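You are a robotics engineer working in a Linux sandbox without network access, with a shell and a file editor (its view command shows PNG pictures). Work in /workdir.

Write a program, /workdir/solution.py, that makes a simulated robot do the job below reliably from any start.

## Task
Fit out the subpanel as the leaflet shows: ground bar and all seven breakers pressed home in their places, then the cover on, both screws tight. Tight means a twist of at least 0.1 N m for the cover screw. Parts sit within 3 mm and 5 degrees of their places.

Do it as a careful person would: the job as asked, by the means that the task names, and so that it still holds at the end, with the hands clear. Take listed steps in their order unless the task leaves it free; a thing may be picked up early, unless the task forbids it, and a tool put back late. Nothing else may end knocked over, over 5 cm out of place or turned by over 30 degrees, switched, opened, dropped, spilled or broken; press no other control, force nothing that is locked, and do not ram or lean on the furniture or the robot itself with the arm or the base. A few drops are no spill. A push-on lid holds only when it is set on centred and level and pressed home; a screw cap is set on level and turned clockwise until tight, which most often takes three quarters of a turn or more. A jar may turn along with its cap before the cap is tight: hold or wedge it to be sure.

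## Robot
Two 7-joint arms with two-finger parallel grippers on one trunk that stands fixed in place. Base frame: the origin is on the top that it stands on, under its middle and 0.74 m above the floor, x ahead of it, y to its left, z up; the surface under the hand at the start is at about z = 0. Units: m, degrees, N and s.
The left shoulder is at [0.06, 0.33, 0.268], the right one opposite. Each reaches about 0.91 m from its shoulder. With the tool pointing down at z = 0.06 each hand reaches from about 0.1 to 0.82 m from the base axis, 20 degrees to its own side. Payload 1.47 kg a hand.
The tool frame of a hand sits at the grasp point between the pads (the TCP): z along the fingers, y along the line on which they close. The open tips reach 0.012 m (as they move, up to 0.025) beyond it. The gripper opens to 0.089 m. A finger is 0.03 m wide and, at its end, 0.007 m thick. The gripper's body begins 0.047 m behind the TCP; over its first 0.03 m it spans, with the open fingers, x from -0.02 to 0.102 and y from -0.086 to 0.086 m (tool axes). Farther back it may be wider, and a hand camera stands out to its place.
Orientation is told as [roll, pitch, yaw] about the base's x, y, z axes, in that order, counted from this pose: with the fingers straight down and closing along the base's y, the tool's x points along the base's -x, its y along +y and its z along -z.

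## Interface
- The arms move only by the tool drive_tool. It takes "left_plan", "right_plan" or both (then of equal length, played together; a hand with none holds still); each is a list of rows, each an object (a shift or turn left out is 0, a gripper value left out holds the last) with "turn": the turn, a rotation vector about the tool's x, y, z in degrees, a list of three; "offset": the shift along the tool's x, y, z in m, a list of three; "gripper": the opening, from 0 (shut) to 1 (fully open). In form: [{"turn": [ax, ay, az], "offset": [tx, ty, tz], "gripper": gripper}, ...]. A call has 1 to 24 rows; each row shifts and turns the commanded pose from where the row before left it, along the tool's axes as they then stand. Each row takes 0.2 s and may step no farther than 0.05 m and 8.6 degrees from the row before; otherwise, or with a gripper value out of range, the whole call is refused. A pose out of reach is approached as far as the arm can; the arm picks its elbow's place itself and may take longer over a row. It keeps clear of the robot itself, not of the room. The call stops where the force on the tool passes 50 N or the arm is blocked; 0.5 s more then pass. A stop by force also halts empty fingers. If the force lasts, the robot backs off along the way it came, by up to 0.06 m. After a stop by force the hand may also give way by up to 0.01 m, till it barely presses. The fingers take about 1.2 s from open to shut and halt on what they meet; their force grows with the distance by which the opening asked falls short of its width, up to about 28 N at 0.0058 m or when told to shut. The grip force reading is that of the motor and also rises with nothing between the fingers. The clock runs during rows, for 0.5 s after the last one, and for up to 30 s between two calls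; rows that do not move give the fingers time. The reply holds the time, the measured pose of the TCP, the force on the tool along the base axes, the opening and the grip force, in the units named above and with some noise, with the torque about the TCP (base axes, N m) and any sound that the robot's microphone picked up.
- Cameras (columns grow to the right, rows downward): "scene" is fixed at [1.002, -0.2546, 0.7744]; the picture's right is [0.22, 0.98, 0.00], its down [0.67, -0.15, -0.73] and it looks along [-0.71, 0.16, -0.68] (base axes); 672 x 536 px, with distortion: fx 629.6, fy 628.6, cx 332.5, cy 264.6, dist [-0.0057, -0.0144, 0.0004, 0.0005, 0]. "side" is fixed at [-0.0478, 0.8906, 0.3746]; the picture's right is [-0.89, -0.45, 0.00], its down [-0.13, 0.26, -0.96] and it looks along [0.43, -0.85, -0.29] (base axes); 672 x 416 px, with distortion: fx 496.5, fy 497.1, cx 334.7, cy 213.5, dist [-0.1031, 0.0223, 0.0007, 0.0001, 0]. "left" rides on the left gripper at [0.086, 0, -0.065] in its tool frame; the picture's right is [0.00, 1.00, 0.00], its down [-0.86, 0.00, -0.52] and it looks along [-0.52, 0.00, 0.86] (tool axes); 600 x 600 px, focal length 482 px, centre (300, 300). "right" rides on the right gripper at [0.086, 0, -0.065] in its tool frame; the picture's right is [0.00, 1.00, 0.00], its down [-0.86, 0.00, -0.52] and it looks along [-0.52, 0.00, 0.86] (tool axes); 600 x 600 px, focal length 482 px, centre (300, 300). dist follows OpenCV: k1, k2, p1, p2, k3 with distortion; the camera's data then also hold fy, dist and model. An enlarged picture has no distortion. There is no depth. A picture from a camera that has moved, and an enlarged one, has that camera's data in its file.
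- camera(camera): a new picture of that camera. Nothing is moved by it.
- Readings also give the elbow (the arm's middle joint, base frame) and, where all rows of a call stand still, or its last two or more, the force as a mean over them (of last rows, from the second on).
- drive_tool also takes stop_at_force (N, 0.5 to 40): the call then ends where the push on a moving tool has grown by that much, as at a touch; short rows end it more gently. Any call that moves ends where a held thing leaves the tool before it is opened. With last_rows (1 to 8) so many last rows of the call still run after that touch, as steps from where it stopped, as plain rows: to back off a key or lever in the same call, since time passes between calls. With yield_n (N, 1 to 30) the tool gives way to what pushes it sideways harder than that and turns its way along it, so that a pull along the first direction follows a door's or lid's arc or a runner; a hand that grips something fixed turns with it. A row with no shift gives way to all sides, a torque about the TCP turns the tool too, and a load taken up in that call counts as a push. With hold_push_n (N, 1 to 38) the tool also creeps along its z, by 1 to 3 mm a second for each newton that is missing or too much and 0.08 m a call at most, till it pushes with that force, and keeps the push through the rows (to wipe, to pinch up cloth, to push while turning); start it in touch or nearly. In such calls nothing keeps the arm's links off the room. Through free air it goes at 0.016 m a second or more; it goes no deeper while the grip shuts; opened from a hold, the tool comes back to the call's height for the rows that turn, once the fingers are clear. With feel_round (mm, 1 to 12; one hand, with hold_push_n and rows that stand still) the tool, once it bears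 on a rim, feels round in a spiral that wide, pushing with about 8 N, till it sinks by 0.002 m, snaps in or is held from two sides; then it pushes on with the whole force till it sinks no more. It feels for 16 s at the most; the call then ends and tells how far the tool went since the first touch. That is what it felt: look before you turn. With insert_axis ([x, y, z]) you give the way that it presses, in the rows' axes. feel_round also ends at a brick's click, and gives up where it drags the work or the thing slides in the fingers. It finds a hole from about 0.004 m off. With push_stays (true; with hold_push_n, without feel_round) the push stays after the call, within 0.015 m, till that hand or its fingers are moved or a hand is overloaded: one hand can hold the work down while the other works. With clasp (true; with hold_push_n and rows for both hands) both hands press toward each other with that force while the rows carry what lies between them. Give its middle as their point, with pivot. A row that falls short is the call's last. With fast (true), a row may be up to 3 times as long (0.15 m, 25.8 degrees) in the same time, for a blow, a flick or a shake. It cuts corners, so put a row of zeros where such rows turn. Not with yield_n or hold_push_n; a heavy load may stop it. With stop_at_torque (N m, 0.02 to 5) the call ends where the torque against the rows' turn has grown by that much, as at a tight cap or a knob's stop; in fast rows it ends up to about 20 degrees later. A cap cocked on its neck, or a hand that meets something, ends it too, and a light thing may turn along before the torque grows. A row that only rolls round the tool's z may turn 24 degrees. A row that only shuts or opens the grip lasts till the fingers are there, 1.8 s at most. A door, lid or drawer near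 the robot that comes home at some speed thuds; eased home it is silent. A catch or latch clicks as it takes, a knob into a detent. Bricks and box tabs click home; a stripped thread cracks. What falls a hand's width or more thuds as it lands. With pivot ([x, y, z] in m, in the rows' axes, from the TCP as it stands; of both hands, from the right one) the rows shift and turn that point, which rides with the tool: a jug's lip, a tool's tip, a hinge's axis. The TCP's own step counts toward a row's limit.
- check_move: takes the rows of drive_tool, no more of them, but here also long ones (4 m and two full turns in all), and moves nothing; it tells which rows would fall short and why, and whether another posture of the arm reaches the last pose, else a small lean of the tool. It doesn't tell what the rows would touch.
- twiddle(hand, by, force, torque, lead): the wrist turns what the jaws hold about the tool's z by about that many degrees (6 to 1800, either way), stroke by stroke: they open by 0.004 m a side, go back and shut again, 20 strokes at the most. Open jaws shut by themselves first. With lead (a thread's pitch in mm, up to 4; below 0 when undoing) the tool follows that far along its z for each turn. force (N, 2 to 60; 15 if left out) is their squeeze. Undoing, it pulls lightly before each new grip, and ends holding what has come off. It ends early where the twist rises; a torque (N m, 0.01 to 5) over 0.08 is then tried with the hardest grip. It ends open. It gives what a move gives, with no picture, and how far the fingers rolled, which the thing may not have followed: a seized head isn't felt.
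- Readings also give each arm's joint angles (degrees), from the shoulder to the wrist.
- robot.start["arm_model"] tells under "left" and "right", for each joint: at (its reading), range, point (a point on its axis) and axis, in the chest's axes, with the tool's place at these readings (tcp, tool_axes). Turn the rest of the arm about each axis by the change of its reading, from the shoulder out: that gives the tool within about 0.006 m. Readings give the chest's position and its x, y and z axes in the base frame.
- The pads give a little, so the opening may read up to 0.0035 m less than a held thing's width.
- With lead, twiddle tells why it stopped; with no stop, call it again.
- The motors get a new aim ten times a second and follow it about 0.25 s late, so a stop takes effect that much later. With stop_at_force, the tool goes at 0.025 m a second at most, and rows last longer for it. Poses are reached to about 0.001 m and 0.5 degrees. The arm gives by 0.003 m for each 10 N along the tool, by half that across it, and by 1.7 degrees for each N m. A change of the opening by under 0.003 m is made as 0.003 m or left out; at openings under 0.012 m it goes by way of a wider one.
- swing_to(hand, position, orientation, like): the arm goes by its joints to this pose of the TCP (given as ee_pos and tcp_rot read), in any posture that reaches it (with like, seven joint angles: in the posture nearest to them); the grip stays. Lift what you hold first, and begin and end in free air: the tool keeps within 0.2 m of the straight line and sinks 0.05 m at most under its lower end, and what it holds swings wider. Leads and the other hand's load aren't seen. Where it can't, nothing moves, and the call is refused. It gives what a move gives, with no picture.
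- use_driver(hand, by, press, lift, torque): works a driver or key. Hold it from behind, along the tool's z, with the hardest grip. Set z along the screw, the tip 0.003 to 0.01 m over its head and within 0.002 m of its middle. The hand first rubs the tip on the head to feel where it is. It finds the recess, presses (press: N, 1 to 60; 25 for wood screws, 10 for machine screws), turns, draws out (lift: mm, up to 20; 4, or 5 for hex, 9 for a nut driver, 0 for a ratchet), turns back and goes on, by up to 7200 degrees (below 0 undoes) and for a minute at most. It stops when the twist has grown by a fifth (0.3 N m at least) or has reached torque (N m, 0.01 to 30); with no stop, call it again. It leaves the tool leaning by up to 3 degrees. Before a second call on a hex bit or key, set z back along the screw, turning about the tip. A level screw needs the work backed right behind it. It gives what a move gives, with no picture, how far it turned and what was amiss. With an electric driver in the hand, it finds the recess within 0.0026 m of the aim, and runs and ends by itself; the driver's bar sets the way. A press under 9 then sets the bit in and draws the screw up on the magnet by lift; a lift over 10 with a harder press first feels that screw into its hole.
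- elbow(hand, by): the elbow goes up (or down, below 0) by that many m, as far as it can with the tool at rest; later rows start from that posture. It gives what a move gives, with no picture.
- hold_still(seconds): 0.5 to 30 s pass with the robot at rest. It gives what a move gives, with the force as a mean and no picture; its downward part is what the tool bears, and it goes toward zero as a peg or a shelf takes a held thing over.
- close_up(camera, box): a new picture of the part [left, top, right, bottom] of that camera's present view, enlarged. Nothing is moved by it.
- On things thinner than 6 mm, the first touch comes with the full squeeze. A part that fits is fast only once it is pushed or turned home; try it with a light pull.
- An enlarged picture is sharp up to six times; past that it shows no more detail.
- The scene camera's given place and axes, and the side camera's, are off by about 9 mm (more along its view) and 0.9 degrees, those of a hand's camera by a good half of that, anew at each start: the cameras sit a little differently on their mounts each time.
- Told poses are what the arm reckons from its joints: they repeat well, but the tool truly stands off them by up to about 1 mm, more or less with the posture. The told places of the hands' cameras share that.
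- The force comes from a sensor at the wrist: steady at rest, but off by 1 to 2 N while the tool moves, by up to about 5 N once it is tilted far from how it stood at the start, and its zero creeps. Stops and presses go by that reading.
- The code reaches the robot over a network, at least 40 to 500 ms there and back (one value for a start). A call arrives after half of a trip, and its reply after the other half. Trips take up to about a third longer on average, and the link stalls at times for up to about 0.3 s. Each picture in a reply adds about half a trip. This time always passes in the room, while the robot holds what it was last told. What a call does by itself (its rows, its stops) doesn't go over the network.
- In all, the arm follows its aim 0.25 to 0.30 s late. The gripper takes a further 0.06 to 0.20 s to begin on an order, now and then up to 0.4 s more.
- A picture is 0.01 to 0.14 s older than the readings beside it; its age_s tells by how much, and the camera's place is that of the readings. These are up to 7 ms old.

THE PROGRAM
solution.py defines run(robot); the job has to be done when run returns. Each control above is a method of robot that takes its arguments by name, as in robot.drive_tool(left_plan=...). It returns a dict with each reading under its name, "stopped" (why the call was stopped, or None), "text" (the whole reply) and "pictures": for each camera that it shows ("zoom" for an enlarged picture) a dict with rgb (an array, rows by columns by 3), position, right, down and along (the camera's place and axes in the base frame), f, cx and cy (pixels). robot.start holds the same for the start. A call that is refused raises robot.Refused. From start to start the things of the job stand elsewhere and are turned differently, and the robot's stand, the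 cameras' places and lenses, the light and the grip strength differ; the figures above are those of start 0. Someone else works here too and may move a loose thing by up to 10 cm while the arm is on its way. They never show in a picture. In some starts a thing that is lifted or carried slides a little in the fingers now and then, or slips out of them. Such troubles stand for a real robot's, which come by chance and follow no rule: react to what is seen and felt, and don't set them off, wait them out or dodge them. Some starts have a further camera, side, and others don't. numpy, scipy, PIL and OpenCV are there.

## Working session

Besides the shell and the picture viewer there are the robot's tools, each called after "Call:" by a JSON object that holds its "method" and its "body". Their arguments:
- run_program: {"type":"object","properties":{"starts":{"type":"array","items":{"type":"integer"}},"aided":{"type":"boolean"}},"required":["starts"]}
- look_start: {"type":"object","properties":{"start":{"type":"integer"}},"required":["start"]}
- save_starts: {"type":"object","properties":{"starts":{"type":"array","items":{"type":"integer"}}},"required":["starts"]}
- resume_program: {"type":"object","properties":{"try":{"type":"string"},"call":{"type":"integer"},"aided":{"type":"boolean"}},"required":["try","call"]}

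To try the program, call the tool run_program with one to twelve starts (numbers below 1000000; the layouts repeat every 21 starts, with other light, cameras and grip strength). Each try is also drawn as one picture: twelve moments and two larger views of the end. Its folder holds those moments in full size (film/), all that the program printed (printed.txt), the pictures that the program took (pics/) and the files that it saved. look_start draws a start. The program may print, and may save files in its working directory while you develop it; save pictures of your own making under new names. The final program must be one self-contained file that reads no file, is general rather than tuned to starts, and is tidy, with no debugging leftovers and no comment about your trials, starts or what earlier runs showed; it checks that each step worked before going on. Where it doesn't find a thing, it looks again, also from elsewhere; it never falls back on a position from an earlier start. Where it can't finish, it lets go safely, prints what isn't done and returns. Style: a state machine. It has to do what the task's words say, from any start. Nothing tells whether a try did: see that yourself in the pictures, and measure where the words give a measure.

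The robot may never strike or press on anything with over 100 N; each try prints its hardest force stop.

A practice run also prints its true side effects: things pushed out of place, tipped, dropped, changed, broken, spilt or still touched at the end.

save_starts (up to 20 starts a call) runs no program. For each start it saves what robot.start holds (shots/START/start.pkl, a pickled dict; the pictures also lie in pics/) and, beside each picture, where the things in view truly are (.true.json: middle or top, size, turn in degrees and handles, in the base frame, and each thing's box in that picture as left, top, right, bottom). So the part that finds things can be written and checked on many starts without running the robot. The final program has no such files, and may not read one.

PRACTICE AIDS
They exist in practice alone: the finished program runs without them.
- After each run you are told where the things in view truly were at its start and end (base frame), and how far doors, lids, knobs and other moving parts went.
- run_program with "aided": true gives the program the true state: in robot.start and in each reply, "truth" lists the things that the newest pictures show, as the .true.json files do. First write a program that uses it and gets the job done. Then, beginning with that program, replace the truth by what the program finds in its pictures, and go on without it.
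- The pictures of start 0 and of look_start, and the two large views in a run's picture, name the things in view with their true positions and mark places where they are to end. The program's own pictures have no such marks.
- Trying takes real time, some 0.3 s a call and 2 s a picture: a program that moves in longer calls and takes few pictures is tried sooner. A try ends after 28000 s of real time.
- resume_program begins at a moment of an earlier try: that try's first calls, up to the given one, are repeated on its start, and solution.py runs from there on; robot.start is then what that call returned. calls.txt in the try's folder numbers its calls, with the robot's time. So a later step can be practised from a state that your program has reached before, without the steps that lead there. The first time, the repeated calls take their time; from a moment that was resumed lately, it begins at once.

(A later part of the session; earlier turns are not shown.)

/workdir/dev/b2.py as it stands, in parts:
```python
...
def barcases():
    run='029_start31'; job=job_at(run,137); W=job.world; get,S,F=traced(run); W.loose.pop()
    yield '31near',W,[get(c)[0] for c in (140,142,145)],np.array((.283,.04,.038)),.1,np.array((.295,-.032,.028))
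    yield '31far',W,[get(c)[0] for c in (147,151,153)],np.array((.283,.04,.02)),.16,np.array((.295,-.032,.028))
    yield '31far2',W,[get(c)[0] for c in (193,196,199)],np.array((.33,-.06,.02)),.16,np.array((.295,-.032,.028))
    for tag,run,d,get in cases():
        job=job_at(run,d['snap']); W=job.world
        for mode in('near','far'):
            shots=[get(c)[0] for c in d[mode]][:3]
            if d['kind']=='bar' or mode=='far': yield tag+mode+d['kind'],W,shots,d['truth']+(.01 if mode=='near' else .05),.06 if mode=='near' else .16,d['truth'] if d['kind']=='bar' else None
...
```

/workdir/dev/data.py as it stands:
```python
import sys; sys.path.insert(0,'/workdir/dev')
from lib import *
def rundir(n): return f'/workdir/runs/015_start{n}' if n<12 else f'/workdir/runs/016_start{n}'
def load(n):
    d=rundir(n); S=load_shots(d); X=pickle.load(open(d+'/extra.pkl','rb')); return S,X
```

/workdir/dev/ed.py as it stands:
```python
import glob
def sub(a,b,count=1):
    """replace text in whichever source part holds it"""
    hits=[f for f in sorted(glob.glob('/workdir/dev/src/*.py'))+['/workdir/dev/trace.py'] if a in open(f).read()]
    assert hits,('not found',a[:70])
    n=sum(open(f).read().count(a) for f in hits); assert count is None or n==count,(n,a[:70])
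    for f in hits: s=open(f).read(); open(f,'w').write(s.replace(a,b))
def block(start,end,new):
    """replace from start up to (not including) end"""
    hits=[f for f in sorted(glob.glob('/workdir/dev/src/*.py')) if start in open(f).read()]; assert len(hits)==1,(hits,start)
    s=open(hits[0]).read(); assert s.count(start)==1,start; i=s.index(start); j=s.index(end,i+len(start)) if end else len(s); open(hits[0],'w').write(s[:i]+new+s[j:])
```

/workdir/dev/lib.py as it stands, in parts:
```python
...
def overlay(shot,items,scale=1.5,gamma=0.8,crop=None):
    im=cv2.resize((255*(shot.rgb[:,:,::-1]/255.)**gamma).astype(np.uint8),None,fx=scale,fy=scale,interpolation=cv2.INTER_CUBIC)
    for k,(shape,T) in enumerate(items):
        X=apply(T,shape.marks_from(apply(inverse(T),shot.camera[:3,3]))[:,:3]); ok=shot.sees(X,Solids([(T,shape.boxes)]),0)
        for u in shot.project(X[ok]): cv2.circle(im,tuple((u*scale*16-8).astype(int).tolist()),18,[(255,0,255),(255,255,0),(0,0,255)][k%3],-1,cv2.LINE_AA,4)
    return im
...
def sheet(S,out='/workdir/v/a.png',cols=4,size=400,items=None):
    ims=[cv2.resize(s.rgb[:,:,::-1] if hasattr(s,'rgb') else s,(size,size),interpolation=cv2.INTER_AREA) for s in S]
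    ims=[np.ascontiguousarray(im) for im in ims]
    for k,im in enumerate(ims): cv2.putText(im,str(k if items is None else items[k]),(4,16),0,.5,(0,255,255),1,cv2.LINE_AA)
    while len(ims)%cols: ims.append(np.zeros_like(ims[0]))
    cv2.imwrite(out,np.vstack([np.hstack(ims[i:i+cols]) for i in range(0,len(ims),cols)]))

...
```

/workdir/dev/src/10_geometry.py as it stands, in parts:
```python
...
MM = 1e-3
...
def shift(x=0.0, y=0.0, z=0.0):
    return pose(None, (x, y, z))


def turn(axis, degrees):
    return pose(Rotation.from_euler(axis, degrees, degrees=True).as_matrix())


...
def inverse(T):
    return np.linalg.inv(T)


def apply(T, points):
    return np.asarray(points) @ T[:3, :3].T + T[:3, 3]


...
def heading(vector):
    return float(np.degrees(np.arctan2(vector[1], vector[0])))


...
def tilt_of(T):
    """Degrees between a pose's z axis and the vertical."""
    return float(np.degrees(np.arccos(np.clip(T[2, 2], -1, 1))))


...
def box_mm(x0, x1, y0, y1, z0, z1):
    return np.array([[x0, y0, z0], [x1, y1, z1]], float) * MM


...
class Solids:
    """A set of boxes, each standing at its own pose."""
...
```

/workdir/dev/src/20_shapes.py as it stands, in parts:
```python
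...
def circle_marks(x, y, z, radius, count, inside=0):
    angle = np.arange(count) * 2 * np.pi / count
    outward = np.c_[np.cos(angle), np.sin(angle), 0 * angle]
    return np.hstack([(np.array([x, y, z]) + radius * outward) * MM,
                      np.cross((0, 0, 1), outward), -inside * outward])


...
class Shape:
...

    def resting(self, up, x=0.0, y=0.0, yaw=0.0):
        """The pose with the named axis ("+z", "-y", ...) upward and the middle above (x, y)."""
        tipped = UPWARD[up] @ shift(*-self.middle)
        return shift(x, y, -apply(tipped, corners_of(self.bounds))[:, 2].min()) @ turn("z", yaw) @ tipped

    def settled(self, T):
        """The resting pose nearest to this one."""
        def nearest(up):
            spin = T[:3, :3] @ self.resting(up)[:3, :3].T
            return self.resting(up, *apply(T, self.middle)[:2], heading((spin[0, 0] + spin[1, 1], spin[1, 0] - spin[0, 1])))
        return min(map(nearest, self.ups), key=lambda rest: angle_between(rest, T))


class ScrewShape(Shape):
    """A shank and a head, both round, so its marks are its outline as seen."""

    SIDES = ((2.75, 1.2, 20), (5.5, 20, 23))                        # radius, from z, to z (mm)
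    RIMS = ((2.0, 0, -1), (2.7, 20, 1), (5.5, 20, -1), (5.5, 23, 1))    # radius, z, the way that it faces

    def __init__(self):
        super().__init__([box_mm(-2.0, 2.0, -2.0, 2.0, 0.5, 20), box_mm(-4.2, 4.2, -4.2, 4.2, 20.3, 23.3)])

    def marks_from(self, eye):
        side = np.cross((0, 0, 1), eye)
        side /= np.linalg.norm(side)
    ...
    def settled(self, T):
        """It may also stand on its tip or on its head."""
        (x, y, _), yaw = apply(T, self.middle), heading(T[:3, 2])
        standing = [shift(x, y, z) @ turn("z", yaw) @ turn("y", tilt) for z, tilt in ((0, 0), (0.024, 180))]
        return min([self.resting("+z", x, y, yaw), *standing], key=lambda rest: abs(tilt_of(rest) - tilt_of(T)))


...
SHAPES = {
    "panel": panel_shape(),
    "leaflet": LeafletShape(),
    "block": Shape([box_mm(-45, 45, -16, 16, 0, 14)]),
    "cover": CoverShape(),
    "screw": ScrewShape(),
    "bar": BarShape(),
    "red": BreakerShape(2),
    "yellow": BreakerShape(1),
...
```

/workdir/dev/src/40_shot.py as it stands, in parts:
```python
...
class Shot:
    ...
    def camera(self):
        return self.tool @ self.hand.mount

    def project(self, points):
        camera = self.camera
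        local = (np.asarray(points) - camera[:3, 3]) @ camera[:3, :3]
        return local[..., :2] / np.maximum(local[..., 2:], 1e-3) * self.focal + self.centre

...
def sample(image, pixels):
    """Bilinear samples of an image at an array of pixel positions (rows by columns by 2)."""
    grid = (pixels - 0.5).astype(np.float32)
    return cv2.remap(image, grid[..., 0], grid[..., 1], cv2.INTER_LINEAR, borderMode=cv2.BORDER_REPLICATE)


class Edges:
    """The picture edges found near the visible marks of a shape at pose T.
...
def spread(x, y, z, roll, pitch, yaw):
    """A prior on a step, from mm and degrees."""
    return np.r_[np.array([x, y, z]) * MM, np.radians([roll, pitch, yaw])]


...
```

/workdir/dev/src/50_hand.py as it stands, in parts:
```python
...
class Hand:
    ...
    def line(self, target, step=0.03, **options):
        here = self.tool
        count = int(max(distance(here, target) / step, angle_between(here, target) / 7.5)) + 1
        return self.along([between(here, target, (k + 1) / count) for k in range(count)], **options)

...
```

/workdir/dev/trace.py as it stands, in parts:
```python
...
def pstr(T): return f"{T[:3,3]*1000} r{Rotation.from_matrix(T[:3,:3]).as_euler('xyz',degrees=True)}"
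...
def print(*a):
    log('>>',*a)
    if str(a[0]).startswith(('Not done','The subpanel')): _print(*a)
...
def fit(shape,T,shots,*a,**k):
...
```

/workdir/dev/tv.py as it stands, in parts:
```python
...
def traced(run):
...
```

View /workdir/v/a.png

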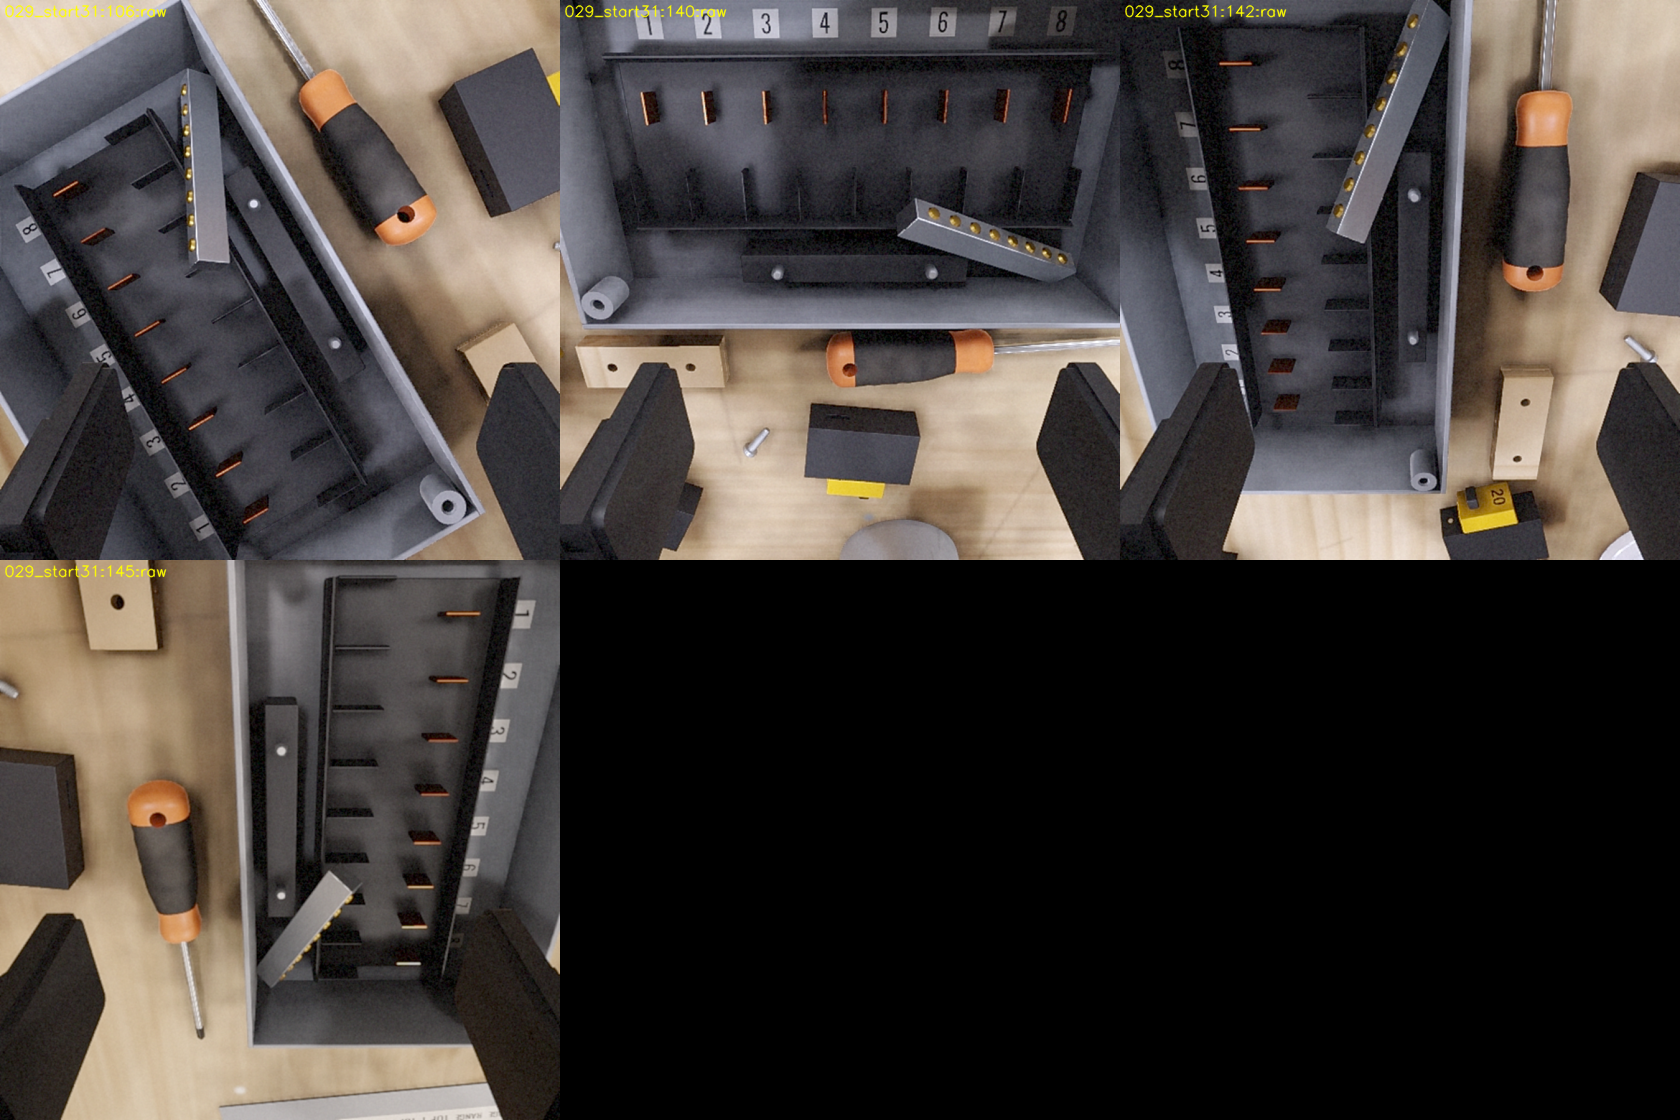

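```bash
cd /workdir/dev; cat > w1.py <<'E'
from data import *
for n in range(21):
    S,X=load(n)
    if n==0: print(X.keys() if isinstance(X,dict) else type(X)); print({k:type(v) for k,v in X.items()})
    tr=X['truth'] if isinstance(X,dict) and 'truth' in X else None
    L=[]
    def walk(o):
        if isinstance(o,dict) and 'name' in o: L.append(o)
        elif isinstance(o,dict): [walk(v) for v in o.values()]
        elif isinstance(o,(list,tuple)): [walk(v) for v in o]
    walk(X)
    d=[t for t in L if 'driver' in t['name']]; p=[t for t in L if t['name'].startswith('subpanel') and 'driver' not in t['name']]
    print(n,len(S),d and (d[0]['centre'],d[0]['yaw'],d[0]['size'],d[0].get('handles')),p and (p[0]['name'],p[0]['centre']))
E
python w1.py
```

```text
dict_keys(['truth', 'start', 'tags'])
{'truth': <class 'dict'>, 'start': <class 'dict'>, 'tags': <class 'list'>}
0 29 ([0.215, -0.126, 0.015], -76.0, [0.204, 0.034, 0.031], [[0.201, -0.072, 0.015]]) ('subpanel leaflet', [0.6, -0.035, 0.133])
1 29 ([0.206, 0.143, 0.015], -60.0, [0.204, 0.034, 0.031], [[0.178, 0.192, 0.015]]) ('subpanel leaflet', [0.624, 0.24, 0.133])
2 24 ([0.217, 0.289, 0.015], -94.0, [0.204, 0.034, 0.031], [[0.221, 0.345, 0.015]]) ('subpanel leaflet', [0.624, 0.34, 0.133])
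3 28 ([0.215, -0.102, 0.015], -96.0, [0.204, 0.034, 0.031], [[0.221, -0.046, 0.015]]) ('subpanel leaflet', [0.624, -0.06, 0.133])
4 23 ([0.172, 0.348, 0.015], -99.0, [0.204, 0.034, 0.031], [[0.181, 0.404, 0.015]]) ('subpanel leaflet', [0.624, 0.44, 0.133])
5 23 ([0.211, 0.378, 0.015], -89.0, [0.204, 0.034, 0.031], [[0.21, 0.434, 0.015]]) ('subpanel leaflet', [0.624, 0.44, 0.133])
6 24 ([0.201, 0.297, 0.015], -98.0, [0.204, 0.034, 0.031], [[0.209, 0.353, 0.015]]) ('subpanel leaflet', [0.613, 0.34, 0.133])
7 29 ([0.218, -0.115, 0.015], -94.0, [0.204, 0.034, 0.031], [[0.221, -0.058, 0.015]]) ('subpanel leaflet', [0.62, -0.067, 0.133])
8 24 ([0.174, 0.249, 0.015], -94.0, [0.204, 0.034, 0.031], [[0.177, 0.306, 0.015]]) ('subpanel leaflet', [0.585, 0.267, 0.133])
9 24 ([0.206, 0.282, 0.015], -86.0, [0.204, 0.034, 0.031], [[0.203, 0.338, 0.015]]) ('subpanel leaflet', [0.603, 0.256, 0.133])
10 29 ([0.22, -0.046, 0.015], -87.0, [0.204, 0.034, 0.031], [[0.217, 0.01, 0.015]]) ('subpanel leaflet', [0.615, 0.05, 0.133])
11 29 ([0.223, -0.119, 0.015], -89.0, [0.204, 0.034, 0.031], [[0.222, -0.062, 0.015]]) ('subpanel leaflet', [0.62, -0.06, 0.133])
12 29 ([0.164, -0.135, 0.015], -107.0, [0.204, 0.034, 0.031], [[0.181, -0.081, 0.015]]) ('subpanel leaflet', [0.624, -0.06, 0.133])
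13 29 ([0.195, -0.036, 0.015], -90.0, [0.204, 0.034, 0.031], [[0.196, 0.02, 0.015]]) ('subpanel leaflet', [0.624, 0.04, 0.133])
14 29 ([0.215, -0.147, 0.015], -84.0, [0.204, 0.034, 0.031], [[0.209, -0.091, 0.015]]) ('subpanel leaflet', [0.592, -0.051, 0.133])
15 24 ([0.22, 0.366, 0.015], -88.0, [0.204, 0.034, 0.031], [[0.218, 0.423, 0.015]]) ('subpanel leaflet', [0.587, 0.452, 0.133])
16 28 ([0.159, 0.099, 0.015], -83.0, [0.204, 0.034, 0.031], [[0.152, 0.155, 0.015]]) ('subpanel leaflet', [0.574, 0.24, 0.133])
17 23 ([0.147, 0.451, 0.015], -92.0, [0.204, 0.034, 0.031], [[0.149, 0.507, 0.015]]) ('subpanel leaflet', [0.615, 0.422, 0.133])
18 23 ([0.176, 0.396, 0.015], -111.0, [0.204, 0.034, 0.031], [[0.196, 0.449, 0.015]]) ('subpanel leaflet', [0.624, 0.44, 0.133])
19 29 ([0.178, 0.099, 0.015], -102.0, [0.204, 0.034, 0.031], [[0.19, 0.155, 0.015]]) ('subpanel leaflet', [0.62, 0.129, 0.133])
20 29 ([0.16, 0.196, 0.015], -90.0, [0.204, 0.034, 0.031], [[0.16, 0.252, 0.015]]) ('subpanel leaflet', [0.624, 0.24, 0.133])
```

```bash
cd /workdir/dev; cat > w2.py <<'E'
from tv import *
get,S,F=traced('029_start31')
T=shift(.22,-.046,.015)@turn('z',-87)
rows=[]
for c in (142,145,106,140):
    s,_=get(c)
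    eye=apply(inverse(T),s.camera[:3,3]); side=np.cross((1,0,0),eye); side/=np.linalg.norm(side)
    u,v=np.meshgrid(np.arange(-110,110,.125),np.arange(-24,24,.125))
    P=apply(T,(u[...,None]*np.array((1,0,0))+v[...,None]*side)*MM)
    im=sample(s.rgb,s.project(P))[:,:,::-1].copy(); im=(255*(im/255.)**.7).astype(np.uint8)
    for x in range(-110,110,10): cv2.line(im,((x+110)*8,0),((x+110)*8,14),(255,0,0),1); cv2.putText(im,str(x),((x+110)*8+2,26),0,.4,(255,0,0))
    for y in range(-20,21,5): cv2.line(im,(0,(y+24)*8),(20,(y+24)*8),(255,0,0),1)
    print(c,eye*1000); rows.append(im)
cv2.imwrite('/workdir/v/a.png',np.vstack(rows))
E
python w2.py
```

```text
142 [ 12.95  69.38 233.61]
145 [-175.26   72.13  232.82]
106 [-80.35  74.73 244.37]
140 [-83.18 163.81 233.92]
```

View /workdir/v/a.png

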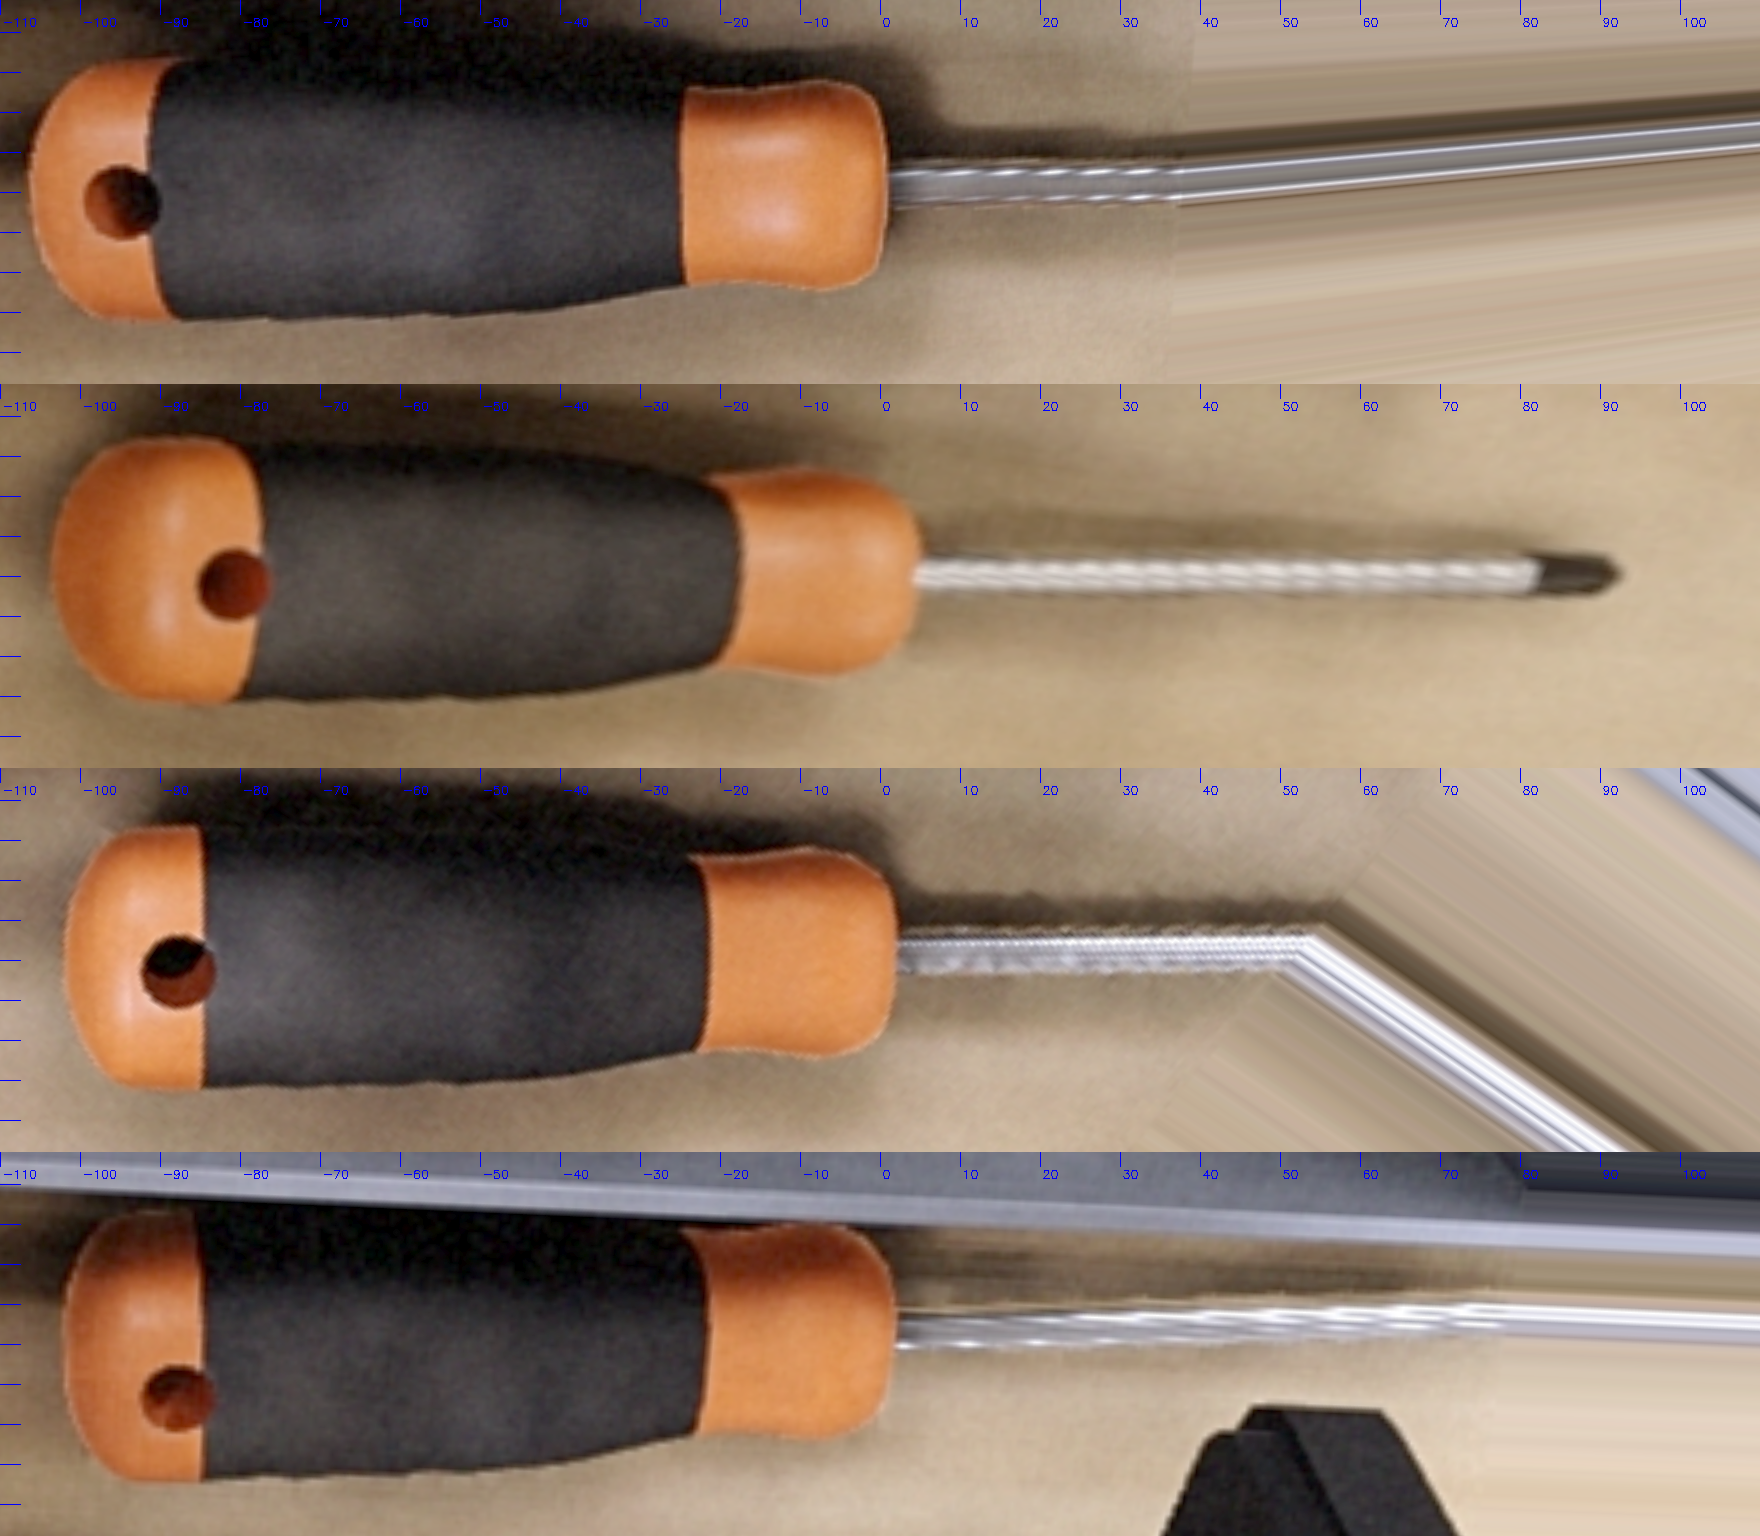

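```bash
cd /workdir/dev; cp -r src src_bak_ctx10
cat > e10.py <<'E'
from ed import *
block('class ScrewShape(Shape):','    SIDES = ((2.75','''class RoundShape(Shape):
    """A thing that is round about its z axis, with its tip at the origin. Its marks are its outline as seen."""

    lying = (0.0, 90.0)     # the height of its middle (mm) and its tilt when it lies on the bench

    def resting(self, up, x=0.0, y=0.0, yaw=0.0):
        """Lying with its thick end towards `yaw`."""
        return shift(x, y, self.lying[0] * MM) @ turn("z", yaw) @ turn("y", self.lying[1]) @ shift(*-self.middle)

    def plain(self, T):
        return shift(*T[:3, 3]) @ turn("z", heading(T[:3, 2])) @ turn("y", tilt_of(T))


class DriverShape(RoundShape):
    """A shaft, and a handle that is dark between two orange ends."""

    lying = (12.0, 87.4)
    PROFILE = np.array([(0, 0.5), (4, 3), (99.9, 3), (100, 7), (102, 10.5), (106, 12.6), (110, 13), (119, 12),
                        (124.5, 12.3), (142, 15), (157, 16), (187, 16.5), (192, 16.4), (198, 14), (202, 9.5),
                        (204, 3)])      # z and radius (mm)
    BORDERS = (124.5, 187)

    def __init__(self):
        super().__init__([box_mm(-half, half, -half, half, low, high)
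                          for half, low, high in ((2, 3, 102), (8.5, 102, 140), (10.8, 140, 198))])

    def marks_from(self, eye):
        eye, marks = eye / MM, []
        spin = turn("z", heading(eye))[:3, :3]
        for a, b in itertools.pairwise(self.PROFILE):
            length = np.linalg.norm(b - a)
            (rise, widening), count = (b - a) / length, int(length / (5 if length > 50 else 2.5)) + 1
            z, radius = (a + np.outer(np.arange(count) + 0.5, b - a) / count).T
            cosine = (radius + widening / rise * (eye[2] - z)) / np.hypot(*eye[:2])
            z, radius, cosine = np.array([z, radius, cosine])[:, np.abs(cosine) < 1]
            for side in (-1, 1):
                outward = np.c_[cosine, side * np.sqrt(1 - cosine ** 2), 0 * z] @ spin.T
                points = radius[:, None] * outward + np.outer(z, (0, 0, 1))
                along = np.cross(rise * outward - (0, 0, widening), eye - points)
                marks.append(np.c_[points * MM, along / np.linalg.norm(along, axis=1, keepdims=True), 0 * points])
        for z in self.BORDERS:
            ring = circle_marks(0, 0, z, np.interp(z, *self.PROFILE.T), 36)
            marks.append(ring[ring[:, :2] @ spin[:2, 0] > 5 * MM])
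        return np.vstack(marks)


class ScrewShape(RoundShape):
    """A shank and a head. It lies on the edge of its head and on its tip."""

    lying = (4.25, 81.3)
''')
block('''    def resting(self, up, x=0.0, y=0.0, yaw=0.0):
        """Lying on the edge of its head and on its tip''','''    def settled(self, T):
        """It may also stand''','')
sub('''    "screw": ScrewShape(),
''','''    "screw": ScrewShape(),
    "driver": DriverShape(),
''')
E
python e10.py; cat > w3.py <<'E'
from tv import *
get,S,F=traced('029_start31')
sh=SHAPES['driver']; shots=[get(c)[0] for c in (142,145,106,140)]
pan=[(shift(.345,.04),SHAPES['panel'].boxes)]
T=sh.resting('+z',.22,-.046,93)
T,s=fit(sh,T,shots,others=pan); print(pstr(T),s,apply(T,sh.middle)*1000,tilt_of(T))
T,s=fit(sh,T,shots,spread(5,5,5,5,5,5),others=pan); print(pstr(T),s,apply(T,sh.middle)*1000,tilt_of(T))
for sho in shots:
    e=Edges(sho,sh,T,3,Solids([(T,sh.boxes)]+pan)); P=apply(inverse(T),e.point); out=P*(1,1,0); out/=np.linalg.norm(out,axis=1,keepdims=True)
    k=np.einsum('ni,ni->n',e.slope,out@T[:3,:3].T); ok=np.abs(k)>.7*np.linalg.norm(e.slope,axis=1)
    dr=e.miss/k*1000
    print([ (z,round(float(np.mean(dr[m])),1)) for z in list(range(0,100,25))+list(range(100,205,10)) if (m:=ok&(P[:,2]*1000>=z)&(P[:,2]*1000<z+(25 if z<100 else 10))).sum()>1])
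sheet([overlay(s,[(sh,T)],2,.6) for s in shots],cols=2,size=850)
E
python w3.py
```

```text
[ 225.05 -146.44    7.44] rpy[ 0.   87.4  92.72] 0.6952380952380952 [220.28 -46.16  12.  ] 87.400366296842
[ 224.35 -146.77    5.51] rpy[ 0.39 86.27 92.72] 0.7 [220.27 -46.56  12.04] 86.2736200891925
[(50, -0.3), (75, -0.2), (100, 0.2), (110, -0.0), (120, 0.0), (130, -0.3), (140, 0.3), (150, -0.3), (160, -0.1), (170, -0.6), (180, -0.3), (190, 0.2)]
[(0, 0.6), (25, 0.5), (50, -0.1), (75, -0.3), (100, 0.1), (110, -0.1), (120, -0.4), (130, 0.3), (140, 0.2), (150, -0.1), (160, -0.2), (170, -0.3), (180, -0.3), (190, 0.2)]
[(50, -0.4), (75, -0.0), (100, 0.2), (110, 0.1), (120, 0.1), (130, 0.1), (140, 0.4), (150, -0.1), (160, -0.2), (170, -0.1), (180, -0.3), (190, 0.1)]
[(25, -0.3), (50, -0.3), (75, -0.4), (100, 0.7), (110, 0.7), (120, 0.1), (130, 1.0), (140, 0.8), (150, 0.7), (160, 0.8), (170, 0.9), (180, 0.0), (190, 0.7)]
```

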